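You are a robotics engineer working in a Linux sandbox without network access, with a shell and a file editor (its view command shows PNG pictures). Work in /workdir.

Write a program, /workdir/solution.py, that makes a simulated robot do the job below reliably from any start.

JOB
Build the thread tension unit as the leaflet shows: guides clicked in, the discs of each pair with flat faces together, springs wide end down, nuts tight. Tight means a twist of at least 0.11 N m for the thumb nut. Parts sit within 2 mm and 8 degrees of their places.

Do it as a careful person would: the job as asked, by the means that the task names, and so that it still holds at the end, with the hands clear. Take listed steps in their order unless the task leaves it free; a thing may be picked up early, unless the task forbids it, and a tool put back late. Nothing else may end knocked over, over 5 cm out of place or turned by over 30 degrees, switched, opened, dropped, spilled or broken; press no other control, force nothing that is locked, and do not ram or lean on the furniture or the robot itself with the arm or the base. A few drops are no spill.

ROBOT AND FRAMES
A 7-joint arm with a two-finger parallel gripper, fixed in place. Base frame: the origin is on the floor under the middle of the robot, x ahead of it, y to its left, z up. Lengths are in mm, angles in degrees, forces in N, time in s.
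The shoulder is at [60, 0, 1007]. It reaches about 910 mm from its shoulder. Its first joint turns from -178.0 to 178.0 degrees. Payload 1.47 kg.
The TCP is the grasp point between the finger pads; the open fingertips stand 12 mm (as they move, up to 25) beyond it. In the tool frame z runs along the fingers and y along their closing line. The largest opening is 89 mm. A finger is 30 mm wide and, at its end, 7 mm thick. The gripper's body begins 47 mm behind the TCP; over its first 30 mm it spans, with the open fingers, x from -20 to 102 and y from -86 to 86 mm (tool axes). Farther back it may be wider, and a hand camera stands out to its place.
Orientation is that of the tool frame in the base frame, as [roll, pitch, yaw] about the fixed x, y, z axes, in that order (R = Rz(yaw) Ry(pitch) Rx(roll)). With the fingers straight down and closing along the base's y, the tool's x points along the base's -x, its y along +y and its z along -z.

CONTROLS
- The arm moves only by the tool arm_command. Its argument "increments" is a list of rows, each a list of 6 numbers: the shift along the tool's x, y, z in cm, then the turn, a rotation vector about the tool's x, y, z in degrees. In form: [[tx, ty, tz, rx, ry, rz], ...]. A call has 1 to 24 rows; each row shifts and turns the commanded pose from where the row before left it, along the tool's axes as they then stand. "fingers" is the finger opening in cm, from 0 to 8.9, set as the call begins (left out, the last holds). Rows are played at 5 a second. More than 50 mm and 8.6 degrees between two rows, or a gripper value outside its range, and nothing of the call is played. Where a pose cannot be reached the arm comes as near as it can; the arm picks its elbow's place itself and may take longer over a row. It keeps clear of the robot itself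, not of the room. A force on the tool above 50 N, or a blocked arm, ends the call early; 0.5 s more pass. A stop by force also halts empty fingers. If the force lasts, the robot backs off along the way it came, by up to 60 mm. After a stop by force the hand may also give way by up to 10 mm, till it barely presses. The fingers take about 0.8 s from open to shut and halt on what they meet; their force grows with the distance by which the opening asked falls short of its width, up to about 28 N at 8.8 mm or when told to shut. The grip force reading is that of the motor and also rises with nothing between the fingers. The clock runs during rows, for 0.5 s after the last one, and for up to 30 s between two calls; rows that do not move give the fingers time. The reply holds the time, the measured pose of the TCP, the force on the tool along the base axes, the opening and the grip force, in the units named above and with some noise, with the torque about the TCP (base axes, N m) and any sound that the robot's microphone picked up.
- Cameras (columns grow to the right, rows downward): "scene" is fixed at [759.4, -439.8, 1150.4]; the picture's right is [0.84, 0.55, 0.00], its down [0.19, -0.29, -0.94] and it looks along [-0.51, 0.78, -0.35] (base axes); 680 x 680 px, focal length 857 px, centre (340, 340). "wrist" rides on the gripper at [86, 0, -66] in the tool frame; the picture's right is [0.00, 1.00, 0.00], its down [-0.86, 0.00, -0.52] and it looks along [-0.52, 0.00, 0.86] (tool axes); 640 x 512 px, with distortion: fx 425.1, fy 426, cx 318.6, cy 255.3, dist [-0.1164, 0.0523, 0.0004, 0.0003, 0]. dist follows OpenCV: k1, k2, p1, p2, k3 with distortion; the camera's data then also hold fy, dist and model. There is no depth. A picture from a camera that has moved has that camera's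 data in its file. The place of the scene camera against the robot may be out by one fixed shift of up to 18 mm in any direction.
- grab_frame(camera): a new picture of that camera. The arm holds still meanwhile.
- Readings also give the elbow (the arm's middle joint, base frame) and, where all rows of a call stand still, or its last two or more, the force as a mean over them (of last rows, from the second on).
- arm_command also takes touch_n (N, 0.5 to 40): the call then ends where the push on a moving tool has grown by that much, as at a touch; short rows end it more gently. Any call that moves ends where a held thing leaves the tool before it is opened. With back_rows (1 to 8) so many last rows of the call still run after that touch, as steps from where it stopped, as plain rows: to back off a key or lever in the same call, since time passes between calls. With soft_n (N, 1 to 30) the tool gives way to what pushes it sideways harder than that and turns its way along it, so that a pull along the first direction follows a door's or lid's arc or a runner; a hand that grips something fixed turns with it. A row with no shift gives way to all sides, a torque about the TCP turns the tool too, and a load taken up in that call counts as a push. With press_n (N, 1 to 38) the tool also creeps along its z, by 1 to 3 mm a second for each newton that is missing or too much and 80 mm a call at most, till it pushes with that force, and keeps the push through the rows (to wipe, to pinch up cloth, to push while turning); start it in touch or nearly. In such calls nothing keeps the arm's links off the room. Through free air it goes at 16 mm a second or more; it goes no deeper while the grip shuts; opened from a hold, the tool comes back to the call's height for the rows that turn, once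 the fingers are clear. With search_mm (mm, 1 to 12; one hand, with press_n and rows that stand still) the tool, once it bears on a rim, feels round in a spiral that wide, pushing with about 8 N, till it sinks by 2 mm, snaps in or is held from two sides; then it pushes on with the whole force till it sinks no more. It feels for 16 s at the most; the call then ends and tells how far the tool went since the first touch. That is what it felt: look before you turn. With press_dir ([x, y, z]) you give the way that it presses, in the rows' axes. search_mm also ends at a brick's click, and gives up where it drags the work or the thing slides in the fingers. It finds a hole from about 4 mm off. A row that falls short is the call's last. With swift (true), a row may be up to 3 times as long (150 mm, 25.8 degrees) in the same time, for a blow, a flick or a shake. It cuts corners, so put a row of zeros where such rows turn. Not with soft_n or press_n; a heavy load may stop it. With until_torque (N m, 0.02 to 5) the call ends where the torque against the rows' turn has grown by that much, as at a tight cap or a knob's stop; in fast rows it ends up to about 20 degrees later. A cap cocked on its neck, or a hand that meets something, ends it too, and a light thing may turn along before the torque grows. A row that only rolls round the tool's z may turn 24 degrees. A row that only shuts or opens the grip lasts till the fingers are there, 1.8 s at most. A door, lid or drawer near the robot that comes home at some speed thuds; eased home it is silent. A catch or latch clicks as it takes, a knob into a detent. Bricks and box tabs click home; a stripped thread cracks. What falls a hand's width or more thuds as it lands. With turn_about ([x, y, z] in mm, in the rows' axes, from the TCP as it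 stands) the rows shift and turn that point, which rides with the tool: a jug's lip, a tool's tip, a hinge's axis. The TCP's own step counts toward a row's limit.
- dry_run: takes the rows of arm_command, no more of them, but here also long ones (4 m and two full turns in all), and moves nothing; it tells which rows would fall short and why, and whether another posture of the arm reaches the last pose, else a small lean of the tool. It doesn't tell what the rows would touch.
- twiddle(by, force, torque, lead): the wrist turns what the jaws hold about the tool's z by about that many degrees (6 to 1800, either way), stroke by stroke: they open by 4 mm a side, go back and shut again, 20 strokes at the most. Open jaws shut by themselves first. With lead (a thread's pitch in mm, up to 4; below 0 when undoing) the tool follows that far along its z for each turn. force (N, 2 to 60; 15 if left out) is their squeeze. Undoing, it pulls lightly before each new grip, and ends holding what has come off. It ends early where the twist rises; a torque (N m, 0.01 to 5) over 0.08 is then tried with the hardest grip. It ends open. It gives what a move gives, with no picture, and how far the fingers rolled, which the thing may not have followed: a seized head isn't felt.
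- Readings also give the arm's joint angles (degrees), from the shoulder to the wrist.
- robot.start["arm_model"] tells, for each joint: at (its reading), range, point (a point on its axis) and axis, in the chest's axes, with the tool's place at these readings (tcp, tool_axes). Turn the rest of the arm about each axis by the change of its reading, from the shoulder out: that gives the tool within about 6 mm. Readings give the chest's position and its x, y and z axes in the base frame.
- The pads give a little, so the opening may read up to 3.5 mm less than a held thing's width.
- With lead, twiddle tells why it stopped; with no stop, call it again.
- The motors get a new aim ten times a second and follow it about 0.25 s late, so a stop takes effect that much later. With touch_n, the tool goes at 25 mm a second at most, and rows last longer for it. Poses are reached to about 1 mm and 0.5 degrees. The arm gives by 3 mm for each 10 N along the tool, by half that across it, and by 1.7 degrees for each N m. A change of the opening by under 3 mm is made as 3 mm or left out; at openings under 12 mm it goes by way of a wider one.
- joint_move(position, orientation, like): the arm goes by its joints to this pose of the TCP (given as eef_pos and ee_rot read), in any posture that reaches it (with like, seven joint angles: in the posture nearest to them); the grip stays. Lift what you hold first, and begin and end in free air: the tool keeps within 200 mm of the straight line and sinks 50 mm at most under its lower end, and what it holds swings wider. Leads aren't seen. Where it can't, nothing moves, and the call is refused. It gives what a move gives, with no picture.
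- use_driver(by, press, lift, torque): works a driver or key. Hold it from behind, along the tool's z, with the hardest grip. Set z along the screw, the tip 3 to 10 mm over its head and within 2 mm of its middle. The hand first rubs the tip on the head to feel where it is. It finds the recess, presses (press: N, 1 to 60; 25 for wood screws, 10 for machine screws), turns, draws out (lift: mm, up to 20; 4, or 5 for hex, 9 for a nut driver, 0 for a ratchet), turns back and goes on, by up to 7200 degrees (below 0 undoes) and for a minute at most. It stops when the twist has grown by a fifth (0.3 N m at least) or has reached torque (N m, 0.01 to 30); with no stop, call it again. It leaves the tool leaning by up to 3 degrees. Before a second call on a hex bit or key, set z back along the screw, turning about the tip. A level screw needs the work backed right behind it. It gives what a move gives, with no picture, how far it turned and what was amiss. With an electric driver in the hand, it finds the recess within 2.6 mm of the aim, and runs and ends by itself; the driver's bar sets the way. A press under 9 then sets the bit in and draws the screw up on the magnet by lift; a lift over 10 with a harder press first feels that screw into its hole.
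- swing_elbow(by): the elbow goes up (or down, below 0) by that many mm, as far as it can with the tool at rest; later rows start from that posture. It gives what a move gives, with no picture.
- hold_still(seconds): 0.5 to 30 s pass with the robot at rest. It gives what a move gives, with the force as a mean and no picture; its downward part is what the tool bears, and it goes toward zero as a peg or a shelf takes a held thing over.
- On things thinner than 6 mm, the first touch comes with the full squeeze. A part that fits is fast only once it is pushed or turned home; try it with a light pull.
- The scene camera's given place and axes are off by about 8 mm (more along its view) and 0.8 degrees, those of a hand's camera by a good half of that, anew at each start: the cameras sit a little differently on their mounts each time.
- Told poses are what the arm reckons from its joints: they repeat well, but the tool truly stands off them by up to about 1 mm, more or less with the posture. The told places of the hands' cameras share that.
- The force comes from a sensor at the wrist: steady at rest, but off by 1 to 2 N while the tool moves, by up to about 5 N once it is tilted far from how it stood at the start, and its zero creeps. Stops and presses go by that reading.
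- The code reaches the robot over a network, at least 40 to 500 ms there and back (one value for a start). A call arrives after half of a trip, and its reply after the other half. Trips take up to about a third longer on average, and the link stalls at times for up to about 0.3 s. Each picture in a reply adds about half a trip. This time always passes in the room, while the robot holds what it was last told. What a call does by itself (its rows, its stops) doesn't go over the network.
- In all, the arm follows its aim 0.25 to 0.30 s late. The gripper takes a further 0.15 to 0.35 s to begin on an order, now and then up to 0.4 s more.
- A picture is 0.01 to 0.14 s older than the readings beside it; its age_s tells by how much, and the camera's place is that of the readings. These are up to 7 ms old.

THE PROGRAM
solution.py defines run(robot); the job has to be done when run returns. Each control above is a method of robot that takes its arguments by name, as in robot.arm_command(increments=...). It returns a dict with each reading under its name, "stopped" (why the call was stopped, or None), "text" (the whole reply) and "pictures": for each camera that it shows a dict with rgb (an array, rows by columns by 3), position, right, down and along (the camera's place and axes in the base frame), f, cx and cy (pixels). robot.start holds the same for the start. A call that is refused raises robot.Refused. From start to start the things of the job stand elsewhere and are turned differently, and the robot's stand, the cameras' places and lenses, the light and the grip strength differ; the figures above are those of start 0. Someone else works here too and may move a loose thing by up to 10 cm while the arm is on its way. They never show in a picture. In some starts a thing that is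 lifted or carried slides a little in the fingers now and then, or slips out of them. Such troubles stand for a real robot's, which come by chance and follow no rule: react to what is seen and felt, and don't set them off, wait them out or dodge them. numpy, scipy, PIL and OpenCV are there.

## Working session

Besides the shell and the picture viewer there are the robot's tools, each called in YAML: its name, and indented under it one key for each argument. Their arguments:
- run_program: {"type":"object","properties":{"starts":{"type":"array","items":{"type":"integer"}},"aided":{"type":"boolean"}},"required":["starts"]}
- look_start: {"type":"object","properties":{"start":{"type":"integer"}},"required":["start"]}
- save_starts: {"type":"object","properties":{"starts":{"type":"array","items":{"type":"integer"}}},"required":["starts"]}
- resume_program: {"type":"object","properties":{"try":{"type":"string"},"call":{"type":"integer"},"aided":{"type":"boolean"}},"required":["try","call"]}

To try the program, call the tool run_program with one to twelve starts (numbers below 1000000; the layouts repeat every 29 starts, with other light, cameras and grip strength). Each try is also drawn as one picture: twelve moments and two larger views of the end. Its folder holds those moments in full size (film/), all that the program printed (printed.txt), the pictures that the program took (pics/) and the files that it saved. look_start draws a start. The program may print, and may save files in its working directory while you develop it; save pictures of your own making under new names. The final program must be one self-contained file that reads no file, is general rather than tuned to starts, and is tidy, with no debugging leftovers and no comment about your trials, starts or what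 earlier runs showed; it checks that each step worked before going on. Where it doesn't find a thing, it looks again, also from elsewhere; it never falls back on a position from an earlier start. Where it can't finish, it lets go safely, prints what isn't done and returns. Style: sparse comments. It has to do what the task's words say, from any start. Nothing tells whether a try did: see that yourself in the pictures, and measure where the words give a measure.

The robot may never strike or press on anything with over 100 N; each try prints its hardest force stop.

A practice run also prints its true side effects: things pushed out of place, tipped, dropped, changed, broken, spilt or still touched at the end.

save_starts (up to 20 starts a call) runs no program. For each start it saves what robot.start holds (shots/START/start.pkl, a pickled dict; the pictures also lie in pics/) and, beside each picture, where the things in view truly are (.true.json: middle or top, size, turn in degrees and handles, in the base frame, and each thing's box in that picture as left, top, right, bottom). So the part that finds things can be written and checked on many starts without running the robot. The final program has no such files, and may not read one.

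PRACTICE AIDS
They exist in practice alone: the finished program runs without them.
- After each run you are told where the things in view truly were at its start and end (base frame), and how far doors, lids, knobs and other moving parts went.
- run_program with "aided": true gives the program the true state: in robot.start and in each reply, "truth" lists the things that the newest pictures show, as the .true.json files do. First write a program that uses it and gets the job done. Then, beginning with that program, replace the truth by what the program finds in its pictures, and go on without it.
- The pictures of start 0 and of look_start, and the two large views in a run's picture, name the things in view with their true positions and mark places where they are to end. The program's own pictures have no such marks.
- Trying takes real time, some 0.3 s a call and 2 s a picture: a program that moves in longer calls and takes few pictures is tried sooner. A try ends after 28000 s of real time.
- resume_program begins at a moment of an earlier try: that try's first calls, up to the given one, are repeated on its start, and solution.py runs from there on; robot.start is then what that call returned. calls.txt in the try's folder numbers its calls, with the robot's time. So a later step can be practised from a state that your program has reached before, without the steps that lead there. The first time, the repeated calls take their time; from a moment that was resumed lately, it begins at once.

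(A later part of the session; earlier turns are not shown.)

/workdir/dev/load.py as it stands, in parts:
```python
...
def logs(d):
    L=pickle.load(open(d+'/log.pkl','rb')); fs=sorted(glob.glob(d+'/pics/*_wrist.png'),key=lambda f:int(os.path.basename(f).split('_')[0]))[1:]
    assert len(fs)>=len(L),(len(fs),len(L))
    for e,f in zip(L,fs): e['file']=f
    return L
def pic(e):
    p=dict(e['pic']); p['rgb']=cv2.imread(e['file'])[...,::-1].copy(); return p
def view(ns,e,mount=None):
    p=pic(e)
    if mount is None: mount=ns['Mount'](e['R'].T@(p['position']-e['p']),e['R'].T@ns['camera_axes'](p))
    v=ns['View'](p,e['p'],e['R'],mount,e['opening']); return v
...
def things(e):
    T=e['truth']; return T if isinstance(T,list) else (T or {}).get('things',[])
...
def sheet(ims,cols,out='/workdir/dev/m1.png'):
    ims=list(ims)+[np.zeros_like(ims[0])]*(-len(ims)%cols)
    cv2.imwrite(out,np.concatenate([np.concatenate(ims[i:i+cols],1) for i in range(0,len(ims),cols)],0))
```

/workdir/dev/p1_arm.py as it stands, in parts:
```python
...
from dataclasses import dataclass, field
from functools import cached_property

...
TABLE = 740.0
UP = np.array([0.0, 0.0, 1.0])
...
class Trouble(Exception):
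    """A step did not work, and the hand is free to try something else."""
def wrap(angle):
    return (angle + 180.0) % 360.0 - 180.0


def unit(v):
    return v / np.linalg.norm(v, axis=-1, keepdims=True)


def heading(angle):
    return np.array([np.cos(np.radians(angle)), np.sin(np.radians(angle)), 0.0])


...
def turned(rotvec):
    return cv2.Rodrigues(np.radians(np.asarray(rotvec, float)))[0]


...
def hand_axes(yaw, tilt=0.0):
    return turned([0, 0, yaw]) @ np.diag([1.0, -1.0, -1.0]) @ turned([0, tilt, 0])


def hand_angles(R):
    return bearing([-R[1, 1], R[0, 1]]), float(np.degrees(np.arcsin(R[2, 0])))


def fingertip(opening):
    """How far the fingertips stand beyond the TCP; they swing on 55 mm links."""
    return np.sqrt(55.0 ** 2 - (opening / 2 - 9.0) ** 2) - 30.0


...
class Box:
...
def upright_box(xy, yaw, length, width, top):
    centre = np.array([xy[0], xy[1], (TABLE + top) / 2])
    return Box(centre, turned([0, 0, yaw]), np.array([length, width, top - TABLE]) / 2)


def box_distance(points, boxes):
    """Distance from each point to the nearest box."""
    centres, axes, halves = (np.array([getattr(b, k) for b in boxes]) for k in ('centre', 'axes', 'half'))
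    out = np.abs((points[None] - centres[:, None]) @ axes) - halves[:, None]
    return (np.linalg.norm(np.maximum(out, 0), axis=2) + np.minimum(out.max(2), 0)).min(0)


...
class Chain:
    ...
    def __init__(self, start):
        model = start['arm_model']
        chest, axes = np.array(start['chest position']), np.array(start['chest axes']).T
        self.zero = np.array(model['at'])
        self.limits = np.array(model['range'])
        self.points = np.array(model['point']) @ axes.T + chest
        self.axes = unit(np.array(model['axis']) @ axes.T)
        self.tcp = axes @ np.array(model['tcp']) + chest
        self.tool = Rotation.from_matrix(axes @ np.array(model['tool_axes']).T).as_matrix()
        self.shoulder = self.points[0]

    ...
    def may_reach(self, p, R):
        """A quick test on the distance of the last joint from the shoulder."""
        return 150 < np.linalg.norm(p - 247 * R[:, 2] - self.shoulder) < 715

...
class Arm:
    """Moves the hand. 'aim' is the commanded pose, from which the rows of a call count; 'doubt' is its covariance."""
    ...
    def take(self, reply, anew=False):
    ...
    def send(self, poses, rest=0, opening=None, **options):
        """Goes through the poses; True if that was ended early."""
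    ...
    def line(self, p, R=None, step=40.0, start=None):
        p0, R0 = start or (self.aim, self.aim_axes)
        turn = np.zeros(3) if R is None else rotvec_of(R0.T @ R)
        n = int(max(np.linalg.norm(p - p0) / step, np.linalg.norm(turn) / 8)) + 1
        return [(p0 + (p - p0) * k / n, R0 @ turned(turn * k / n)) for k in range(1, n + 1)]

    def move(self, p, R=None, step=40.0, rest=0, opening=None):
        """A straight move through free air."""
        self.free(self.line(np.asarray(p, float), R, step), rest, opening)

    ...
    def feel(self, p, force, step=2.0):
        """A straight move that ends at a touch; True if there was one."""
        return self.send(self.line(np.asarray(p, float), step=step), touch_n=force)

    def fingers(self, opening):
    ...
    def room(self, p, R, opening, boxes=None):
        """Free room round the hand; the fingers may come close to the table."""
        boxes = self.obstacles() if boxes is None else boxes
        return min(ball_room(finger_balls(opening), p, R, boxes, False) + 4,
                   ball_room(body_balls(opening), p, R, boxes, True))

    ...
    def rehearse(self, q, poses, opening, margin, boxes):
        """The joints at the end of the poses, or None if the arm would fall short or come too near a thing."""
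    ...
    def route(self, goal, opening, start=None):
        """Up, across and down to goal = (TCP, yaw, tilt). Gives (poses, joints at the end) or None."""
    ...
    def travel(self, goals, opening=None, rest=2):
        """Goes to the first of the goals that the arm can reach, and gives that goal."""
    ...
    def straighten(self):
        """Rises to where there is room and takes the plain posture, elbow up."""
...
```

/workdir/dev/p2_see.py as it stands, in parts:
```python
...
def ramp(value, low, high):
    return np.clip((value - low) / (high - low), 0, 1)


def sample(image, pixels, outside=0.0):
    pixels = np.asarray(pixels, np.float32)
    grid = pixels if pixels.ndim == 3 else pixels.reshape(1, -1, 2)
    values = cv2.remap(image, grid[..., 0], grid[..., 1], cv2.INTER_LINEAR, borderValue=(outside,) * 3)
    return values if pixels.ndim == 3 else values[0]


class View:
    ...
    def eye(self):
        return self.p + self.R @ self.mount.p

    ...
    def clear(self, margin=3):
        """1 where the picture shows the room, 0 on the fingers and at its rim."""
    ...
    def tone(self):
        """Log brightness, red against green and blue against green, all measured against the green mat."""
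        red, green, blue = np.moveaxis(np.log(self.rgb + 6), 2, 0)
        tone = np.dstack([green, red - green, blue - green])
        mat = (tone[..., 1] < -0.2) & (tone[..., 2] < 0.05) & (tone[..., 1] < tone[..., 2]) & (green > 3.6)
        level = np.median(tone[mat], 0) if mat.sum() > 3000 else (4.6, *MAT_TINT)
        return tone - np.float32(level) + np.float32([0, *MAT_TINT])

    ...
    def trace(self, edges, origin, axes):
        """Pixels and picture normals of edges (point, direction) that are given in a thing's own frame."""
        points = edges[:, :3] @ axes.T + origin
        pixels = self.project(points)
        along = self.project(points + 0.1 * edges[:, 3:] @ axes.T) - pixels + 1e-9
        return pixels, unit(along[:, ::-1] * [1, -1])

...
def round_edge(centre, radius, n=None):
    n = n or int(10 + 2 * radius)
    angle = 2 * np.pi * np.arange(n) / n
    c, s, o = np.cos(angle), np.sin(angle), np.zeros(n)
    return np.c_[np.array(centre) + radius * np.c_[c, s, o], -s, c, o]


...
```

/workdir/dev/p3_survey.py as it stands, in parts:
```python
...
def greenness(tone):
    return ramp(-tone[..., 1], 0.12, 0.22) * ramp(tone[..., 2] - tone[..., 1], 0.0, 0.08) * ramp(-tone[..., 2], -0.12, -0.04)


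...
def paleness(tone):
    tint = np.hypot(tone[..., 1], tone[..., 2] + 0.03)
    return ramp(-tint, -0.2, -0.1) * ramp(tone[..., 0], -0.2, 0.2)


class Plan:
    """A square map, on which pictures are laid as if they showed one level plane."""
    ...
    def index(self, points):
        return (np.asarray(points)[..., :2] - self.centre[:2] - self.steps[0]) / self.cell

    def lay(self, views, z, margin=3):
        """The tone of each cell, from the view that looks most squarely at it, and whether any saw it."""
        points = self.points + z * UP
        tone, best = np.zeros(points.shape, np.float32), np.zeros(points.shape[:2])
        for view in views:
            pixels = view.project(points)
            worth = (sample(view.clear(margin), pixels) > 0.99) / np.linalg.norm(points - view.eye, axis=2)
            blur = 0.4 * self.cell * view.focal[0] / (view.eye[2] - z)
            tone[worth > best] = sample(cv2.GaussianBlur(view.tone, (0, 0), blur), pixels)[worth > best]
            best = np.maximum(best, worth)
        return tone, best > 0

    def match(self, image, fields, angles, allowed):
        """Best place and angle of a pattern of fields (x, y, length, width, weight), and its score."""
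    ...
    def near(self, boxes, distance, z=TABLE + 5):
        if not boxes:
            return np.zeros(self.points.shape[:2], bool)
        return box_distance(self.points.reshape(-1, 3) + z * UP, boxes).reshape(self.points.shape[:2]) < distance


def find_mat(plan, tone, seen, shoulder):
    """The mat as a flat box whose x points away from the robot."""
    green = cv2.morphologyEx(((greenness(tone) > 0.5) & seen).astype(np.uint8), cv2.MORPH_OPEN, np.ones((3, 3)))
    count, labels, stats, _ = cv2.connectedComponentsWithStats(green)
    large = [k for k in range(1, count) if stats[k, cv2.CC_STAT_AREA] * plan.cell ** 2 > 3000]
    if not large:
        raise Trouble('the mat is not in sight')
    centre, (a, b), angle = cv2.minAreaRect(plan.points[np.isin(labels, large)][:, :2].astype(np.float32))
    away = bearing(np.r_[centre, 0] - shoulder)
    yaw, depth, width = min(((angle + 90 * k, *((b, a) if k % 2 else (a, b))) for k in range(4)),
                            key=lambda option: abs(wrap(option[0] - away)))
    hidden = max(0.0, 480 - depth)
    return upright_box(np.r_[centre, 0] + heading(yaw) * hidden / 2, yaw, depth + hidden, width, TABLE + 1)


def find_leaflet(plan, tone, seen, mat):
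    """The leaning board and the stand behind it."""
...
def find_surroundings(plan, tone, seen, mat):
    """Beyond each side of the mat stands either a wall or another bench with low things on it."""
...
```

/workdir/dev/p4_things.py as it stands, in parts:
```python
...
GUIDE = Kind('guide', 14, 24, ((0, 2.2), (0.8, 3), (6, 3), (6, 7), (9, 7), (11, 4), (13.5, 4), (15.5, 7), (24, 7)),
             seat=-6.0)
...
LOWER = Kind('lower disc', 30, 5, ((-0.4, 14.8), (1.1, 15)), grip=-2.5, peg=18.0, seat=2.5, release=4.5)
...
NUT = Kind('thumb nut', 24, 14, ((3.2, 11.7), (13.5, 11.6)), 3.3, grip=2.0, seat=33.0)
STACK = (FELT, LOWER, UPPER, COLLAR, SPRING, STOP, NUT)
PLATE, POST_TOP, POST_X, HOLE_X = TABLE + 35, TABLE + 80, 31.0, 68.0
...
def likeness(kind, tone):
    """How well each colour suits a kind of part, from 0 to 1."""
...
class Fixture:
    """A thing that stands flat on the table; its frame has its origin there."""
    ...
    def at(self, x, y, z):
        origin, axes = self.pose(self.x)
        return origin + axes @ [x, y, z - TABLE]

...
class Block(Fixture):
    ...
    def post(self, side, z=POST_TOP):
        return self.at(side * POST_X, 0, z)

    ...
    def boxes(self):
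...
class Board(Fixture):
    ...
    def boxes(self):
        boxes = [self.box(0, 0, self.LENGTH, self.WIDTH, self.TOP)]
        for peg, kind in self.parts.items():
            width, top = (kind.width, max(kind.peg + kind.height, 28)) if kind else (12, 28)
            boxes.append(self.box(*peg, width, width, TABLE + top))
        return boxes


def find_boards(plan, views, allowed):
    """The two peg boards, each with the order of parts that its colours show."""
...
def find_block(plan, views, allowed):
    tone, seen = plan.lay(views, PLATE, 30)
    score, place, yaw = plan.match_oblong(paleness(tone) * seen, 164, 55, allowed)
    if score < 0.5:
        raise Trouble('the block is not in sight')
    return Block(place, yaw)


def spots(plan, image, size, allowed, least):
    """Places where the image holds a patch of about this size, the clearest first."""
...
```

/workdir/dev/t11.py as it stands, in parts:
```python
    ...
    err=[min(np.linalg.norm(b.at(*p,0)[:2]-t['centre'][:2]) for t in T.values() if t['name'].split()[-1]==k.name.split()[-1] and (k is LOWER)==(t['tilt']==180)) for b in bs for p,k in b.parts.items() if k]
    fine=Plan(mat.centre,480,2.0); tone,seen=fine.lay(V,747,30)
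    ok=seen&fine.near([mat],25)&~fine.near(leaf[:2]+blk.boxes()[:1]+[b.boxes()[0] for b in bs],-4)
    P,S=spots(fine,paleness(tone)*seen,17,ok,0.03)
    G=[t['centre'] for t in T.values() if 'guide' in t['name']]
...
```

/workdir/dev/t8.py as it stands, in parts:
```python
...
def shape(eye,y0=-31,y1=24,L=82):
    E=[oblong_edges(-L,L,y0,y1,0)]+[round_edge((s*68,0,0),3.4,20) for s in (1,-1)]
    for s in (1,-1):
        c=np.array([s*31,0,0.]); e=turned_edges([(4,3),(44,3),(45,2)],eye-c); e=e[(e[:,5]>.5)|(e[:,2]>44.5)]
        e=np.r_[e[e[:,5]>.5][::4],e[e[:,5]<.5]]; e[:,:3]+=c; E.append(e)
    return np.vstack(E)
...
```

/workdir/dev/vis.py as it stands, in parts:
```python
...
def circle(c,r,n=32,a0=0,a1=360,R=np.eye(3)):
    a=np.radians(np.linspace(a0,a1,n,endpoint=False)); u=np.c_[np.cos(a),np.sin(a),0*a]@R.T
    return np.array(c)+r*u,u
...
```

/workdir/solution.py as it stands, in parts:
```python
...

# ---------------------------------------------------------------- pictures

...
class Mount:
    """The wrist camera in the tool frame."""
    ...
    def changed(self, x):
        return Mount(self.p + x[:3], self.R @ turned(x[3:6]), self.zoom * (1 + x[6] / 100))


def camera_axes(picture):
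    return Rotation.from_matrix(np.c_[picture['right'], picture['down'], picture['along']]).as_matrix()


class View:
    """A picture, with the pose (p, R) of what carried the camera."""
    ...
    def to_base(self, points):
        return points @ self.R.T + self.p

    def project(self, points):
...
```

```bash
cd /workdir && python - <<'E'
s=open('dev/p3_survey.py').read()
s=s.replace('''    def lay(self, views, z, margin=3):''','''    def behind(self, boxes, eye, z):
        """The cells at height z that the boxes hide from the eye."""
        hidden = np.zeros(self.points.shape[:2], np.uint8)
        for box in boxes:
            points = box.centre + (np.mgrid[-1:2:2, -1:2:2, -1:1:9j].reshape(3, -1).T * box.half) @ box.axes.T
            points = points[(points[:, 2] < eye[2] - 15)]
            if len(points) and points[:, 2].max() > z:
                points[:, 2] = np.maximum(points[:, 2], z)
                cast = eye + (points - eye) * (eye[2] - z) / (eye[2] - points[:, 2:])
                cv2.fillConvexPoly(hidden, cv2.convexHull(self.index(cast).round().astype(np.int32)), 1)
        return hidden > 0

    def lay(self, views, z, margin=3, boxes=()):''')
s=s.replace('''            blur = 0.4''','''            worth[self.behind(boxes, view.eye, z)] = 0
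            blur = 0.4''')
open('dev/p3_survey.py','w').write(s)
s=open('dev/t11.py').read()
s=s.replace("fine.lay(V,747,30)","fine.lay(V,747,30,leaf+blk.boxes()+[x for b in bs for x in b.boxes()[1:]])").replace("leaf[:2]+blk.boxes()[:1]+[b.boxes()[0] for b in bs],-4","[b.boxes()[0] for b in bs],-4")
s=s.replace("paleness(tone)*seen,17","im0:=ramp(paleness(tone)*tone[...,0],0,.6)*seen,17")
s+='''    im=cv2.cvtColor((im0*200+40*ok).astype(np.uint8),cv2.COLOR_GRAY2BGR)
    for p in P[:4]: cv2.circle(im,tuple(fine.index(p).round().astype(int)),10,(0,0,255))
    ims.append(im[::-1])
sheet(ims,3)
'''
open('dev/t11.py','w').write(s)
E
python dev/t11.py | cut -d']' -f2-
```

```text
 [(0.21, 9), (0.17, 585), (0.13, 618), (0.1, 553), (0.1, 689), (0.09, 151)] 1 1.2
 [(0.2, 11), (0.18, 474), (0.13, 592), (0.11, 490), (0.09, 169), (0.07, 178)] 1 1.1
 [(0.21, 452), (0.18, 9), (0.1, 662), (0.09, 281), (0.08, 629), (0.07, 434)] 1 1.2
 [(0.21, 8), (0.19, 658), (0.15, 727), (0.14, 676), (0.09, 683), (0.08, 301)] 1 1.1
 [(0.21, 590), (0.18, 8), (0.16, 741), (0.12, 634), (0.11, 609), (0.09, 321)] 1 1.1
 [(0.22, 10), (0.16, 444), (0.11, 716), (0.08, 310), (0.08, 338), (0.08, 502)] 1 1.3
```

View /workdir/dev/m1.png

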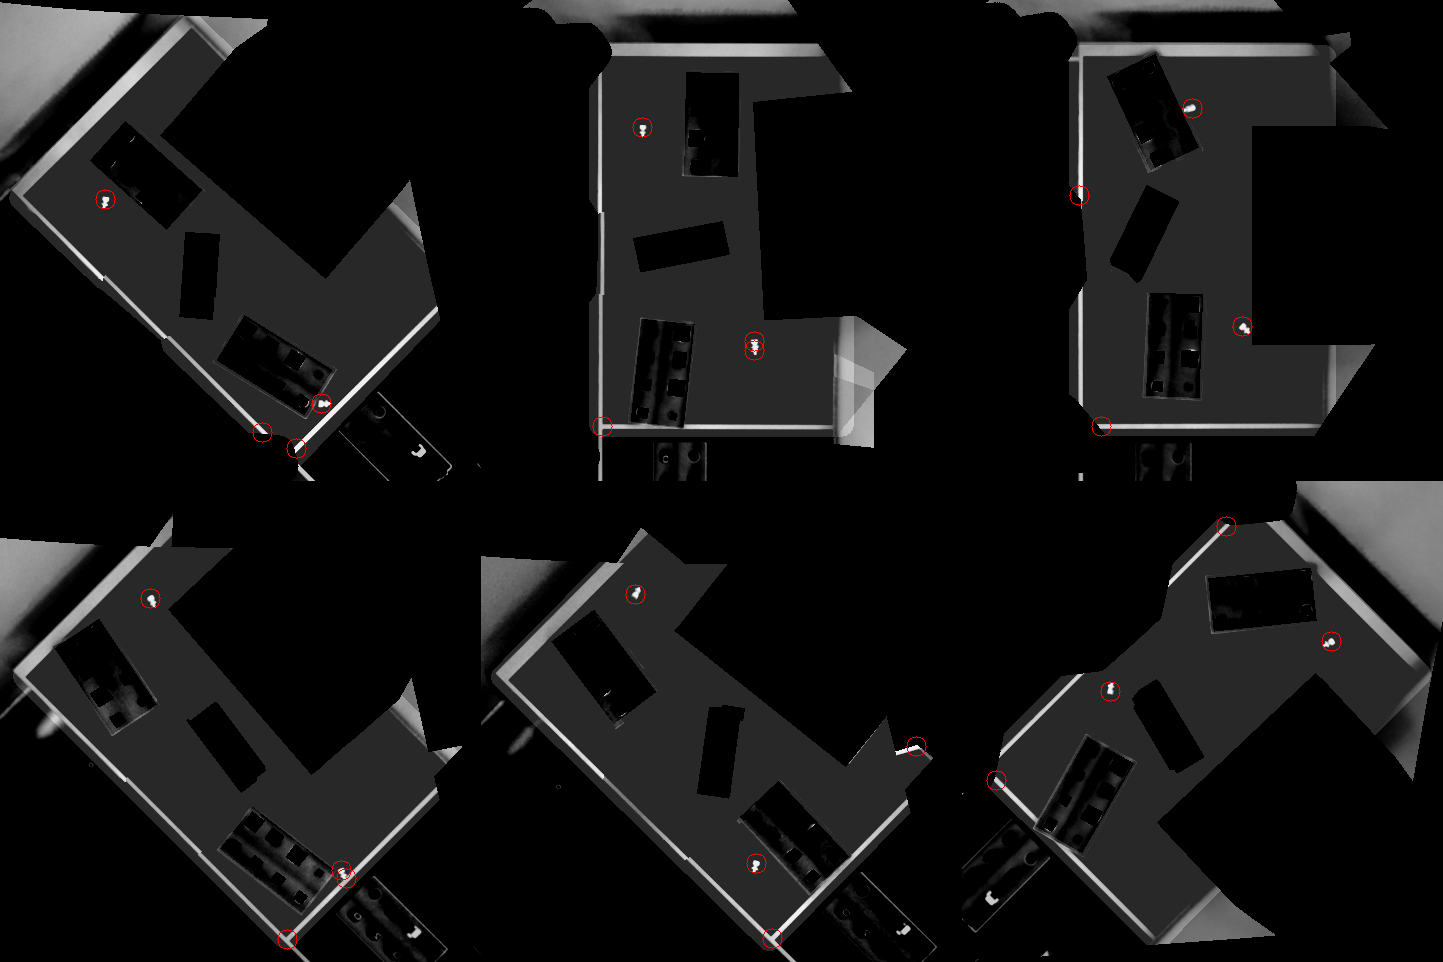

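```bash
cd /workdir && cat >> dev/p4_things.py <<'E'


def axes_along(yaw, pitch):
    """A frame whose z has this heading and rise."""
    return turned([0, 0, yaw]) @ turned([0, 90 - pitch, 0])


@dataclass
class Loose:
    """A part that rests on a level floor. x: its middle, and the heading and rise of its axis from foot to top."""
    kind: Kind
    floor: float
    x: np.ndarray = None

    def pose(self, x, view=None):
        axes = axes_along(x[2], x[3])
        z, r = np.array(self.kind.rims).T
        lowest = ((z - self.kind.height / 2) * axes[2, 2] - r * np.hypot(*axes[:2, 2])).min()
        return np.array([x[0], x[1], self.floor - lowest]) - axes[:, 2] * self.kind.height / 2, axes

    def along(self, height):
        foot, axes = self.pose(self.x)
        return foot + height * axes[:, 2]

    @property
    def centre(self):
        return self.along(self.kind.height / 2)

    def box(self):
        return Box(self.centre, self.pose(self.x)[1], np.array([self.kind.width] * 2 + [self.kind.height]) / 2)


def colour_share(kind, view, foot, axes):
    """How much of a part, at this pose, shows the colour of its kind."""
    z, r = np.array(kind.rims).T
    points = np.vstack([round_edge((0, 0, h), 0.75 * np.interp(h, z, r), 10)[:, :3]
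                        for h in np.linspace(z[0], z[-1], 7)[1:-1]])
    pixels = view.project(points @ axes.T + foot)
    shown = sample(view.clear(1), pixels) > 0.99
    return float(likeness(kind, sample(view.tone, pixels[shown])).mean()) if shown.sum() > 5 else 0.0


@dataclass
class Held:
    """A part between the fingers. x: the tool's x and z of its middle, and its turn about the tool's y."""
    kind: Kind
    x: np.ndarray

    def in_tool(self, x):
        axes = turned([0, 180 + x[2], 0])
        return np.array([x[0], 0, x[1]]) - axes[:, 2] * self.kind.height / 2, axes

    def pose(self, x, view):
        foot, axes = self.in_tool(x)
        return view.to_base(foot), view.R @ axes

    def upright(self, foot, yaw):
        """The hand pose at which the part stands upright with its foot there."""
        tilt = -wrap(self.x[2])
        return foot - hand_axes(yaw, tilt) @ self.in_tool(self.x)[0], yaw, tilt


def pinch(spot, floor, width, yaw, tilt, across):
    """The hand pose that holds the spot at the tool's x = across, with the fingertips just over the floor."""
    R = hand_axes(yaw, tilt)
    depth = (spot[2] - floor - 1 + (-15 * np.sign(tilt) - across) * R[2, 0]) / -R[2, 2]
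    return (spot - across * R[:, 0] - (fingertip(width) - depth) * R[:, 2], yaw, tilt), depth
E
cat > dev/p5_job.py <<'E'


# ---------------------------------------------------------------- the job

class Job:
    def __init__(self, robot):
        self.robot = robot
        self.arm = Arm(robot, self.obstacles)
        wrist = robot.start['pictures']['wrist']
        self.mount = Mount(self.arm.R.T @ (wrist['position'] - self.arm.p), self.arm.R.T @ camera_axes(wrist))
        self.scenery, self.leaflet, self.boards, self.block, self.mat = [], [], [], None, None
        self.survey_views, self.sighted = [], []

    def fixtures(self):
        return self.boards + [self.block] if self.block else []

    def obstacles(self):
        robot = upright_box(self.arm.chain.shoulder, 0, 150, 150, 1100)
        boxes = [robot] + self.scenery + self.leaflet + [box for thing in self.fixtures() for box in thing.boxes()]
        return boxes + [upright_box(place, 0, 26, 26, TABLE + 15) for place in self.sighted]

    # ------------------------------------------------------------ looking

    def look(self):
        picture = self.robot.grab_frame(camera='wrist')['pictures']['wrist']
        return View(picture, self.arm.p, self.arm.R, self.mount, self.arm.opening)

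    def look_at(self, point, distance=170.0, turns=(0, 45, -45, 90, -90, 135, -135, 180), tilts=(25, 40, 5)):
        goals = []
        for farther in (0, 60, 140):
            for turn in turns:
                for tilt in tilts:
                    yaw = self.arm.azimuth(point) + turn
                    offset = self.mount.p + self.mount.R @ [0, -0.05, 1] * (distance + farther)
                    goals.append((point - hand_axes(yaw, tilt) @ offset, yaw, tilt))
        boxes = self.obstacles()
        self.arm.travel([goal for goal in goals if self.arm.room(goal[0], hand_axes(*goal[1:]), 89, boxes) > 15], 89)
        return self.look()

    def bench_azimuth(self):
        picture = self.robot.start['pictures']['scene']
        view = View(picture, np.array(picture['position']), camera_axes(picture), Mount(np.zeros(3), np.eye(3)))
        plan = Plan(np.zeros(2), 900, 6.0)
        tone, seen = plan.lay([view], TABLE)
        green = (greenness(tone) > 0.5) & seen
        if green.sum() < 200:
            raise Trouble('the mat is not in sight')
        return self.arm.azimuth(plan.points[green].mean(0))

    def survey(self, turns=(-36, 0, 36), reach=450.0):
        self.survey_views = []
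        for turn in turns:
            yaw = self.azimuth + turn
            self.arm.travel([(self.arm.chain.shoulder + r * heading(yaw) + 83 * UP, yaw, 35)
                             for r in (reach, reach - 40, reach - 80)], 89)
            self.survey_views.append(self.look())

    def map_bench(self):
        views, shoulder = self.survey_views, self.arm.chain.shoulder
        plan = Plan(shoulder + 450 * heading(self.azimuth), 600, 3.0)
        tone, seen = plan.lay(views, TABLE, 30)
        self.mat = find_mat(plan, tone, seen, shoulder)
        self.leaflet = find_leaflet(plan, tone, seen, self.mat)
        self.scenery = find_surroundings(plan, tone, seen, self.mat)
        allowed = plan.near([self.mat], 10) & ~plan.near(self.leaflet[:2], 20)
        self.boards = find_boards(plan, views, allowed)
        return find_block(plan, views, allowed)

    def calibrate(self):
        """Finds how the wrist camera truly sits, from pictures of the block taken all round it."""
        arm, middle, views = self.arm, self.block.at(0, 0, TABLE), []
        azimuth = arm.azimuth(middle)
        for turn, tilt, z in ((0, 0, 930), (0, 25, 875), (-75, 0, 870), (-160, 0, 870), (-30, -20, 885), (75, 0, 870),
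                              (150, 0, 870)):
            goals = [(middle + (z + higher - TABLE) * UP, azimuth + turn * share, tilt)
                     for higher in (0, 40) for share in (1, 0.8, 0.6)]
            if any(arm.route(goal, 89) for goal in goals):
                arm.travel(goals, 89, rest=3)
                views.append(self.look())
        if len(views) < 4:
            raise Trouble('there is no room to look at the block')
        told = self.mount

        def stage(x):
            for view in views:
                view.mount = told.changed(x[3:])

        guesses = [[*self.block.x[:2], self.block.yaw + turn + more] + [0] * 7
                   for turn in (0, 180) for more in (-1.5, 0, 1.5)]
        fit = fit_outline(views, self.block.edges, Fixture.pose, guesses, 50, [20, 20, 5, 5, 5, 5, .3, .3, .3, .1], stage)
        if fit.support < 0.6:
            raise Trouble('the block does not look as it should')
        self.block.x, self.mount = fit.x[:3], told.changed(fit.x[3:])
        for view in self.survey_views:
            view.mount = self.mount

    def refit(self, fixture, views, search=12):
        """Measures a fixture's place anew; False if it is not about where it was."""
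        guesses = [fixture.x + [0, 0, turn] for turn in (0, -1.5, 1.5)]
        fit = fit_outline(views, fixture.edges, Fixture.pose, guesses, search, [3, 3, 0.3])
        if fit.support > 0.4 and fit.count > 40:
            fixture.x = fit.x
            return True
        return False

    def get_bearings(self):
        self.azimuth = self.bench_azimuth()
        self.scenery = [upright_box(self.arm.chain.shoulder + 1050 * heading(self.azimuth), self.azimuth, 1000, 2000, 1040)]
        self.arm.straighten()
        self.survey()
        self.block = self.map_bench()
        self.calibrate()
        self.map_bench()
        for board in self.boards:
            self.refit(board, self.survey_views)
        self.sighted = list(self.candidates(GUIDE, self.survey_views, self.mat.centre, 480)[:2])

    def floors(self):
        """The level surfaces on which a part can lie: (height, box or None for the table)."""
        return [(TABLE, None)] + [(box.centre[2] + box.half[2], box) for box in (f.boxes()[0] for f in self.fixtures())]

    def floor_at(self, place):
        inside = [z for z, box in self.floors() if box is None or box_distance(np.r_[place[:2], TABLE + 5][None], [box]) < 0]
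        return max(inside)

    def candidates(self, kind, views, centre, half):
        """Places where a loose part of this kind seems to lie, the likeliest first."""
        plan = Plan(centre, half, 2.0)
        boxes = self.leaflet + self.block.boxes() + [box for board in self.boards for box in board.boxes()[1:]]
        tone, seen = plan.lay(views, TABLE + 7, 8, boxes)
        allowed = seen & plan.near([self.mat], 25) & ~plan.near([board.boxes()[0] for board in self.boards], -4)
        return spots(plan, ramp(paleness(tone) * tone[..., 0], 0, 0.6) * seen, 17, allowed, 0.06)[0]

    def recognise(self, kind, view, place):
        """The loose part at about this place, or None."""
        part = Loose(kind, self.floor_at(place))
        guesses = [[*place[:2], yaw, 0] for yaw in range(0, 360, 15)]
        fit = fit_outline([view], kind.edges, part.pose, guesses, 30, [20, 20, 20, 3])
        if fit.support < 0.7:
            guesses = [[*place[:2], yaw, pitch] for yaw in range(0, 360, 15) for pitch in (-25, 25)]
            fit = max(fit, fit_outline([view], kind.edges, part.pose, guesses, 30, [20, 20, 20, 20]),
                      key=lambda fit: fit.support)
        part.x = fit.x
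        if fit.support > 0.5 and fit.count > 80 and colour_share(kind, view, *part.pose(part.x)) > 0.4:
            return part
        return None

    def seek(self, kind, hints):
        """Finds a loose part: near the hints first, then all over the bench."""
        for sweep in range(3):
            for hint in hints:
                view = self.look_at(np.r_[hint[:2], TABLE + 7])
                for place in self.candidates(kind, [view], hint, 130)[:3]:
                    if np.linalg.norm(place[:2] - hint[:2]) > 45:
                        view = self.look_at(np.r_[place[:2], TABLE + 7])
                    part = self.recognise(kind, view, place)
                    if part:
                        self.sighted = [p for p in self.sighted
                                        if min(np.linalg.norm((p - q)[:2]) for q in (hint, place)) > 25]
                        return part
            if sweep < 2:
                self.survey(*(((-36, 0, 36), 450.0), ((-50, -18, 18, 50), 400.0))[sweep])
                hints = self.candidates(kind, self.survey_views, self.mat.centre, 480)[:5]
        raise Trouble(f'a {kind.name} is not to be found')

    # ------------------------------------------------------------ handling

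    def grip(self, kind, width, foot, axis):
        """Shuts the fingers on a part whose pose is known, and tells how it then lies in the hand."""
        arm = self.arm
        if abs(arm.fingers(0) - width) > 3:
            arm.fingers(width + 8)
            raise Trouble(f'the fingers missed the {kind.name}')
        middle, axis = (foot + axis * kind.height / 2 - arm.p) @ arm.R, axis @ arm.R
        return Held(kind, np.array([middle[0], middle[2], np.degrees(np.arctan2(-axis[0], -axis[2]))]))

    def measure_held(self, held, view):
        """Sees where the part is in the fingers; its distance from the camera is taken to be as it was."""
        sight = unit(held.x[:2] - self.mount.p[[0, 2]])
        across = np.array([sight[1], -sight[0]])
        x = lambda change: held.x + np.r_[change[0] * across, change[1]]
        fit = fit_outline([view], held.kind.edges, lambda change, view: held.pose(x(change), view),
                          [[0, 0]], 16, [5, 1.0])
        return fit

    def pick_loose(self, part, options):
        """Picks a loose part up by the first workable option: (spot's height along it, width, opening, hand)."""
        arm = self.arm
        for height, width, opening, (turn, tilt, across) in options:
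            def goal():
                return pinch(part.along(height), part.floor, width, part.x[2] + turn, tilt, across)[0]

            p, yaw, _ = goal()
            if self.workable(goal(), opening):
                break
        else:
            return None
        arm.travel([(p + 30 * UP, yaw, tilt)], opening, rest=3)
        fit = fit_outline([self.look()], part.kind.edges, part.pose, [part.x], 14, [3, 3, 3, 0.3])
        if fit.support < 0.45:
            raise Trouble(f'the {part.kind.name} is no longer where it was')
        part.x = fit.x
        p, yaw, _ = goal()
        arm.move(p + 7 * UP, hand_axes(yaw, tilt), rest=2)
        if arm.feel(p, 4) and arm.p[2] > p[2] + 2:
            raise Trouble(f'the fingers cannot get down to the {part.kind.name}')
        held = self.grip(part.kind, width, part.along(0), part.pose(part.x)[1][:, 2])
        arm.move(arm.aim + 35 * UP, rest=2)
        return held

    def workable(self, goal, opening, clearance=5.0, start=None):
        """Whether the hand can come to 30 mm over a pose and go straight down to it."""
        (p, yaw, tilt), arm, boxes = goal, self.arm, self.obstacles()
        R = hand_axes(yaw, tilt)
        if arm.room(p, R, opening, boxes) < clearance or not arm.chain.may_reach(p, R):
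            return False
        found = arm.route((p + 30 * UP, yaw, tilt), opening, start)
        down = arm.line(p, step=8, start=(p + 30 * UP, R))
        return bool(found) and arm.rehearse(found[1], down, opening, clearance, boxes) is not None

    def plain_grips(self, part):
        """Ways to pick up a lying guide, the most upright and most centred first."""
        options = []
        for cost, height, width, turns in ((0, 15.0, 14, (0, 180)), (4, 12.0, 24, (90, -90))):
            for turn, tilt, across, gap in product(turns, (0, 15, -15, 30, -30, 45), (0, 5, -5, 10, -10, 13, -13), (12, 5)):
                if pinch(part.along(height), part.floor, width, 0, tilt, across)[1] > 3:
                    away = abs(wrap(part.x[2] + turn - self.arm.azimuth(part.centre)))
                    options.append((cost + abs(tilt) / 8 + abs(across) / 3 + 15 / gap + away / 90,
                                    (height, width, width + gap, (turn, tilt, across))))
        return [option for _, option in sorted(options)]

    def lay_out(self, part):
        """Moves a guide to a free place, turned so that the hand can come at it from its head."""
        arm = self.arm
        held = self.pick_loose(part, self.plain_grips(part))
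        if held is None:
            raise Trouble('the hand cannot get at a guide')
        yaw, tilt = hand_angles(arm.aim_axes)
        picked = arm.aim - 35 * UP - part.centre
        plan = Plan(self.mat.centre, 380, 20.0)
        cells = plan.points[plan.near([self.mat], 5)]
        cells = cells[(np.abs((cells - self.mat.centre) @ self.mat.axes)[:, :2] < self.mat.half[:2] - 50).all(1)]
        reach = np.linalg.norm((cells - arm.chain.shoulder)[:, :2], axis=1)
        worth = np.minimum(box_distance(cells + (TABLE + 10) * UP, self.obstacles()), 80) - 0.1 * np.abs(reach - 450)
        for cell in cells[np.argsort(-worth)[:25]]:
            for turn in (180, 140, -140, 100, -100, 60, -60):
                laid = Loose(GUIDE, TABLE, np.array([*cell[:2], arm.azimuth(cell) + turn, part.x[3]]))
                swing = laid.x[2] - part.x[2]
                down = (laid.centre + turned([0, 0, swing]) @ picked + 0.5 * UP, yaw + swing, tilt)
                laid.x[3] = 0
                again = pinch(laid.along(HEAD_GRIP), TABLE, 14, laid.x[2] + 180, HEAD_TILT, HEAD_ACROSS)[0]
                if self.workable(again, 26, 10) and self.workable(down, 34, 10):
                    arm.travel([(down[0] + 30 * UP, *down[1:])])
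                    arm.move(down[0] + 8 * UP, rest=1)
                    arm.feel(down[0], 3)
                    arm.fingers(arm.opening + 10)
                    arm.move(arm.aim + 35 * UP)
                    return laid.centre
        raise Trouble('there is no free place for a guide')

    def take_guide(self):
        """Takes a guide by its head with the hand leaning over, so that a quarter turn stands it up."""
        hints = self.sighted[:1]
        for _ in range(4):
            part = self.seek(GUIDE, hints)
            if abs(part.x[3]) < 8:
                part.x[3] = 0
                held = self.pick_loose(part, [(HEAD_GRIP, 14, opening, (180, HEAD_TILT, HEAD_ACROSS)) for opening in (26, 20)])
                if held:
                    return held
            hints = [self.lay_out(part)]
        raise Trouble('a guide does not lie so that it can be taken')

    def lower_onto(self, place, yaw, tilt, enough, deepest):
        """Lowers the held part from a little over its hole or post. place is the TCP at which it would first touch."""
        arm, R = self.arm, hand_axes(yaw, tilt)
        arm.move(place + 3 * UP, R, rest=3)
        if np.linalg.norm((arm.p - place)[:2]) > 0.5:
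            arm.move(place + 7 * UP)
            arm.move(place + 3 * UP, rest=3)
        arm.feel(place - deepest * UP, 5, step=1.5)
        if place[2] - arm.p[2] < enough:
            arm.send([], rest=3, press_n=6, search_mm=5, press_dir=(-arm.aim_axes[2]).tolist())
        return place[2] - arm.p[2]

    def fit_guide(self, side):
        arm, block = self.arm, self.block
        held = self.take_guide()
        self.measure_held(held, self.look())
        hole = block.hole(side)
        yaws = sorted(range(0, 360, 15), key=lambda yaw: abs(abs(wrap(yaw - arm.azimuth(hole))) - 60))
        for clearance in (14, 5):
            yaw = next((yaw for yaw in yaws if self.workable(held.upright(hole, yaw), 24, clearance)), None)
            if yaw is not None:
                break
        else:
            raise Trouble('the hand cannot get at a hole')
        arm.travel([held.upright(hole + 30 * UP, yaw)], rest=3)
        view = self.look()
        if not self.refit(block, [view]):
            raise Trouble('the block is no longer where it was')
        self.measure_held(held, view)
        depth = self.lower_onto(*held.upright(block.hole(side), yaw), 2.0, 3.5)
        arm.fingers(24)
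        arm.move(arm.aim + 35 * UP)
        block.guides.add(side)
        self.click(side)

    def over(self, place, yaws, opening, heights=(0,)):
        """Brings the upright hand over a place; it leans outward only where it cannot reach otherwise."""
        yaws = sorted(yaws, key=lambda yaw: abs(wrap(yaw - self.arm.azimuth(place))))
        for clearance in (12, 5):
            for yaw in yaws:
                if self.workable((place, yaw, 0), opening, clearance):
                    return yaw
        raise Trouble('the hand cannot get there')

    def seated(self, kind, view, foot):
        """How far over its seat a part sits, or None if it is not seen there."""
        pose = lambda x, view: (foot + x[0] * UP, np.eye(3))
        fit = fit_outline([view], kind.edges, pose, [[z] for z in range(-2, 8)], 2)
        return fit.x[0] if fit.support > 0.35 else None

    def click(self, side):
        arm, block = self.arm, self.block
        home = block.hole(side, PLATE + 18 + fingertip(0))
        yaw = self.over(home + 6 * UP, [block.yaw + turn for turn in (90, -90, 45, -45, 135, -135, 0, 180)], 0)
        arm.travel([(home + 36 * UP, yaw, 0)], 0)
        self.seated(GUIDE, self.look(), block.hole(side, PLATE - 6))
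        arm.move(home + 9 * UP, rest=1)
        if not arm.feel(home - 3 * UP, 3, step=1.5):
            raise Trouble('there is no guide in the hole')
        for force in (15, 26, 38):
            arm.send([], rest=6, press_n=force)
            if arm.heard:
                break
        arm.move(np.r_[arm.p[:2], home[2] + 36], rest=2)
        self.seated(GUIDE, self.look(), block.hole(side, PLATE - 6))

    def take_from_peg(self, kind):
        arm = self.arm
        board, peg = next((board, peg) for board in self.boards for peg in board.parts if board.parts[peg] is kind)
        opening = kind.width + 10

        def place():
            return board.at(*peg, TABLE + kind.peg + kind.grip + fingertip(kind.width))

        board.parts[peg] = None
        try:
            yaw = self.over(place(), [board.yaw + turn for turn in range(0, 360, 30)], opening)
        finally:
            board.parts[peg] = kind
        arm.travel([(place() + 30 * UP, yaw, 0)], opening, rest=3)
        view = self.look()
        if not self.refit(board, [view]):
            raise Trouble('a peg board is no longer where it was')
        foot = board.at(*peg, TABLE + kind.peg)
        self.seated(kind, view, foot)
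        arm.move(place() + (kind.height - kind.grip + 3) * UP, rest=2)
        if arm.feel(place(), 5, step=3) and arm.p[2] > place()[2] + 1.5:
            raise Trouble(f'the fingers cannot get down to the {kind.name}')
        held = self.grip(kind, kind.width, foot, UP)
        held.x[2] = 0
        board.parts[peg] = None
        arm.move(arm.aim + 12 * UP, step=4)
        arm.move(arm.aim + 23 * UP, rest=2)
        return held

    def fit_part(self, kind, side):
        arm, block = self.arm, self.block
        held = self.take_from_peg(kind)
        self.measure_held(held, self.look())
        lowest = POST_TOP if kind is NUT else PLATE + kind.release
        yaw = self.over(held.upright(block.post(side, lowest + 6), 0)[0],
                        [block.yaw + turn for turn in (0, 180, 30, -30, 150, -150, 60, -60, 120, -120)], kind.width + 8)
        arm.travel([held.upright(block.post(side, POST_TOP + 20), yaw)], rest=3)
        view = self.look()
        if not self.refit(block, [view]):
            raise Trouble('the block is no longer where it was')
        self.measure_held(held, view)
        place, _, tilt = held.upright(block.post(side), yaw)
        if kind is NUT:
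            self.lower_onto(place, yaw, tilt, -9, 4)
            self.screw()
        else:
            self.lower_onto(place, yaw, tilt, 4 + 4 * (kind is LOWER), POST_TOP - lowest)
            arm.fingers(kind.width + 8)
        arm.move(np.r_[arm.aim[:2], POST_TOP + 45], rest=2)
        self.seated(kind, self.look(), block.post(side, PLATE + kind.seat))
        block.stacks[side].append(kind)

    def screw(self):
        for _ in range(5):
            self.arm.take(self.robot.twiddle(by=1800, force=15, torque=0.16, lead=2.0), anew=True)
            if self.arm.reply['stopped']:
                return
        raise Trouble('a nut does not get tight')

    def build(self):
        self.get_bearings()
        for side in (1, -1):
            self.fit_guide(side)
        for kind in STACK:
            for side in (1, -1):
                self.fit_part(kind, side)


HEAD_GRIP, HEAD_TILT, HEAD_ACROSS = 19.75, 50.0, -9.0


def run(robot):
    job = Job(robot)
    try:
        job.build()
    except Trouble as trouble:
        print('Not done:', trouble)
    job.arm.move(job.arm.aim + 80 * UP)
E
sed -i 's/^from functools import cached_property$/from functools import cached_property\nfrom itertools import product/' dev/p1_arm.py
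cat > dev/dbg.py <<'E'


import pickle as _pk, sys as _sys, time as _time, traceback as _tb
_LOG = []; _OUT = open('trace.txt', 'w'); _S = {}
np.set_printoptions(precision=2, suppress=True, linewidth=200)
def _say(*a): print(*a, file=_OUT, flush=True)
def _who(n=2): return '<'.join(_sys._getframe(k).f_code.co_name for k in (n, n + 1))
class _Robot:
    def __init__(s, r): s._r = r; s.n = 0; s.start = r.start; s.Refused = r.Refused
    def __getattr__(s, k):
        f = getattr(s._r, k)
        def call(**kw):
            r = f(**kw); s.n += 1; s.last = r
            if k == 'grab_frame': return r
            special = {q: v for q, v in kw.items() if q in ('touch_n', 'press_n', 'search_mm', 'soft_n', 'by', 'until_torque')}
            extra = {q: v for q, v in r.items() if q not in ('pictures', 'truth', 'text', 'eef_pos', 'ee_rot', 'contact_force', 'ft_torque', 'gripper_width', 'gripper_force', 'joint angles', 'elbow', 'chest position', 'chest axes', 'stopped', 'mean force', 'clock') and not q.startswith(('joints allow', 'stopped in'))}
            if special or r['stopped'] or extra:
                st = r['stopped'] or ''
                _say(f'  #{s.n} {k[:3]}', special, r['eef_pos'], 'F', r.get('mean force', r['contact_force']), 'w', r['gripper_width'], 'TOUCH' if 'as much as was asked' in st else st, extra or '')
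            return r
        return call
_look = Job.look
def _look2(self):
    v = _look(self); r = self.robot.last; p = r['pictures']['wrist']; tag = _who()
    _LOG.append(dict(name=tag, call=self.robot.n, pic={k: q for k, q in p.items() if k != 'rgb'}, p=v.p, R=v.R, opening=v.opening, truth=r.get('truth'), clock=self.arm.reply['clock'], mount=(self.mount.p, self.mount.R, self.mount.zoom),
                     block=None if self.block is None else (self.block.x.copy(), set(self.block.guides), {k: [q.name for q in s] for k, s in self.block.stacks.items()}),
                     boards=[(b.x.copy(), {k: q and q.name for k, q in b.parts.items()}) for b in self.boards], held=_S.get('held')))
    _pk.dump(_LOG, open('log.pkl', 'wb'))
    _say(f'#{self.robot.n} pic{len(_LOG) - 1} {tag}', v.p, np.round(hand_angles(v.R)), 'w', v.opening, 't', round(self.arm.reply['clock']))
    return v
Job.look = _look2
_fit = fit_outline
def fit_outline(*a, **k):
    f = _fit(*a, **k); _say('   fit', _sys._getframe(1).f_code.co_name, f.x, round(f.support, 2), f.count); return f
def _wrap(name):
    f = getattr(Job, name)
    def g(self, *a, **k):
        if name.startswith('fit_'): _say('==', name, [getattr(q, 'name', q) for q in a], 'call', self.robot.n)
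        try: r = f(self, *a, **k)
        except Trouble as t: _say('  TROUBLE in', name, t); raise
        if isinstance(r, Held): _S['held'] = (r.kind.name, r.x.copy()); _say('   held', name, r.kind.name, r.x)
        elif name == 'lower_onto': _say('   lowered', a[0], r)
        return r
    setattr(Job, name, g)
for _n in ('fit_guide', 'fit_part', 'grip', 'lower_onto', 'lay_out', 'seek', 'click'):
    if hasattr(Job, _n): _wrap(_n)
_run = run
def run(robot):
    try: _run(_Robot(robot))
    except Exception: _say(_tb.format_exc()); raise
E
cat > dev/mk.sh <<'E'
cd /workdir; cat dev/p[0-9]_*.py "$@" > solution.py; python -m pyflakes solution.py 2>/dev/null | head; python -c "import ast;ast.parse(open('solution.py').read())"
E
sh dev/mk.sh dev/dbg.py
```

```text
(no output)
```

run_program:
  starts: [0]
  aided: true

```text
start 0: the program ran to its end; ended at 113 s after 47 calls; force stops 1, the hardest at 50 N; side effects: none; picture: runs/011_start0/film.png
truly, at the start (base frame, mm): tension block middle [349.0, 209.0, 780.0], turned 39.0 degrees; felt washer middle [153.0, 460.0, 763.0], turned 141.0 degrees; tension disc middle [158.0, 379.0, 760.0], turned 141.0 degrees; tension disc middle [73.0, 449.0, 763.0], turned 141.0 degrees; brass collar middle [196.0, 426.0, 763.0], turned 141.0 degrees; cone spring middle [201.0, 344.0, 768.0], turned 141.0 degrees; stop washer middle [111.0, 495.0, 763.0], turned 141.0 degrees; felt washer middle [526.0, 127.0, 763.0], turned 141.0 degrees; tension disc middle [521.0, 208.0, 760.0], turned 141.0 degrees; tension disc middle [606.0, 138.0, 763.0], turned 141.0 degrees; brass collar middle [483.0, 161.0, 763.0], turned 141.0 degrees; cone spring middle [568.0, 92.0, 768.0], turned 141.0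 degrees; stop washer middle [611.0, 57.0, 763.0], turned 141.0 degrees; thumb nut middle [116.0, 414.0, 768.0], turned 141.0 degrees; thread guide middle [283.0, 307.0, 747.0], turned -69.0 degrees; thumb nut middle [564.0, 173.0, 768.0], turned 141.0 degrees
truly, at the end (base frame, mm): tension block middle [349.0, 209.0, 780.0], turned 39.0 degrees; felt washer middle [153.0, 460.0, 763.0], turned 141.0 degrees; tension disc middle [158.0, 379.0, 760.0], turned 141.0 degrees; tension disc middle [73.0, 449.0, 763.0], turned 141.0 degrees; brass collar middle [196.0, 426.0, 763.0], turned 141.0 degrees; cone spring middle [201.0, 344.0, 768.0], turned 141.0 degrees; stop washer middle [111.0, 495.0, 763.0], turned 141.0 degrees; felt washer middle [526.0, 127.0, 763.0], turned 141.0 degrees; tension disc middle [521.0, 208.0, 760.0], turned 141.0 degrees; tension disc middle [606.0, 138.0, 763.0], turned 141.0 degrees; brass collar middle [483.0, 161.0, 763.0], turned 141.0 degrees; cone spring middle [568.0, 92.0, 768.0], turned 141.0 degrees; stop washer middle [611.0, 57.0, 763.0], turned 141.0 degrees; thumb nut middle [116.0, 414.0, 768.0], turned 141.0 degrees; thread guide middle [390.0, 238.0, 783.0], turned -4.0 degrees; thumb nut middle [564.0, 173.0, 768.0], turned 141.0 degrees
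Not done: there is no guide in the hole
```

```bash
cd /workdir && cat > dev/tr.py <<'E'
import sys,re,pickle,glob; sys.path.insert(0,'/workdir/dev')
from load import *
d=glob.glob(f'/workdir/runs/{sys.argv[1]}*')[0]; a=int(sys.argv[2]) if len(sys.argv)>2 else 0; b=int(sys.argv[3]) if len(sys.argv)>3 else 10**6
L=pickle.load(open(d+'/log.pkl','rb')); cur=-1; kind='guide'
for l in open(d+'/trace.txt'):
    l=re.sub(r' +',' ',l.rstrip()).replace('[ ','[').replace(' ]',']')
    if l.startswith('== fit_part'): kind=l.split("'")[1].split()[-1]; kind={'washer':l.split("'")[1]}.get(kind,kind)
    m=re.match(r'#\d+ pic(\d+)',l)
    if m:
        cur=int(m[1]); e=L[cur]; T=[t for t in things(e) if kind in t['name'] and np.linalg.norm(np.array(t['centre'])-e['p'])<130]
        T=sorted(T,key=lambda t:np.linalg.norm(np.array(t['centre'])-e['p']-30*e['R'][:,2]))[:1]
        l+=''.join(f" | true {[int(c) for c in t['centre']]} tilt {t['tilt']} tool {((np.array(t['centre'])-e['p'])@e['R']).round(1).tolist()}" for t in T)
    if a<=cur<=b: print(l[:330])
E
python dev/tr.py 011 9
```

```text
#24 pic9 _look2<look_at [257.1 272.8 825.7] [55. 25.] w 88.9 t 52 | true [283, 307, 747] tilt 90 tool [5.4, 1.3, 89.5]
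 fit recognise [283.95 308.55 111.49 -4.22] 0.69 143
 fit recognise [290.48 316.93 211.66 -25.98] 0.39 161
#26 pic10 _look2<pick_loose [276.4 326.4 798.6] [-69. 50.] w 25.8 t 60 | true [283, 307, 747] tilt 90 tool [-26.4, 0.9, 48.8]
 fit pick_loose [283.5 307.03 112.21 -2.6] 0.66 145
 #28 arm {'touch_n': 4} [276.3, 324.6, 768.6] F [0.6, -2.3, 2.0] w 25.8
 held grip guide [-3.94 28.07 42.6]
#32 pic11 _look2<fit_guide [276.3 324.6 803.7] [-68. 50.] w 14.1 t 69 | true [283, 307, 782] tilt 90 tool [-4.5, 0.5, 28.4]
 fit measure_held [0.65 2.88] 0.67 96
#35 pic12 _look2<fit_guide [401.3 276.3 835.3] [90. -43.] w 14.1 t 76 | true [400, 254, 817] tilt 3 tool [-4.0, -1.3, 28.6]
 fit refit [349.7 208.95 40.54] 0.69 227
 fit measure_held [0.76 3.98] 0.63 110
 #39 arm {'touch_n': 5} [401.8, 276.2, 804.8] F [0.2, -1.3, 1.9] w 14.1 TOUCH
 #40 arm {'press_n': 6, 'search_mm': 5} [393.5, 273.8, 804.8] F [0.06, -0.57, 7.79] w 13.7 stopped in row 3: the force on the tool passed its limit at 50 N (the readings are from after the stop); the commanded pose is now the measured one {'the tool went since the first touch': [-8.0, -2.2, 0.0], 'stops so far': '1, the hardest 
 lowered [401.37 275.05 804.99] 0.19492114538218175
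 #41 arm {} [393.1, 274.0, 804.8] F [0.5, -1.09, 1.62] w 23.6 {'stops so far': '1, the hardest at 50 N'}
 #42 arm {} [392.9, 273.6, 839.7] F [0.2, -1.6, 1.3] w 23.6 {'stops so far': '1, the hardest at 50 N'}
 #43 arm {} [401.3, 253.6, 853.0] F [-0.41, 0.02, 0.05] w 0.0 {'stops so far': '1, the hardest at 50 N'}
#44 pic13 _look2<click [401.3 253.6 853.] [40. -0.] w 0.0 t 107 | true [390, 238, 783] tilt 90 tool [-18.6, 4.4, 70.0]
 fit seated [5.93] 0.26 92
 #45 arm {} [401.1, 253.4, 826.6] F [-0.5, -0.2, 0.1] w 0.0 {'stops so far': '1, the hardest at 50 N'}
 #46 arm {'touch_n': 3} [401.6, 253.4, 814.3] F [-0.1, -0.2, 0.1] w 0.0 {'stops so far': '1, the hardest at 50 N'}
 TROUBLE in click there is no guide in the hole
 TROUBLE in fit_guide there is no guide in the hole
 #47 arm {} [401.2, 253.2, 894.4] F [-0.7, -0.4, 0.2] w 0.0 {'stops so far': '1, the hardest at 50 N'}
```

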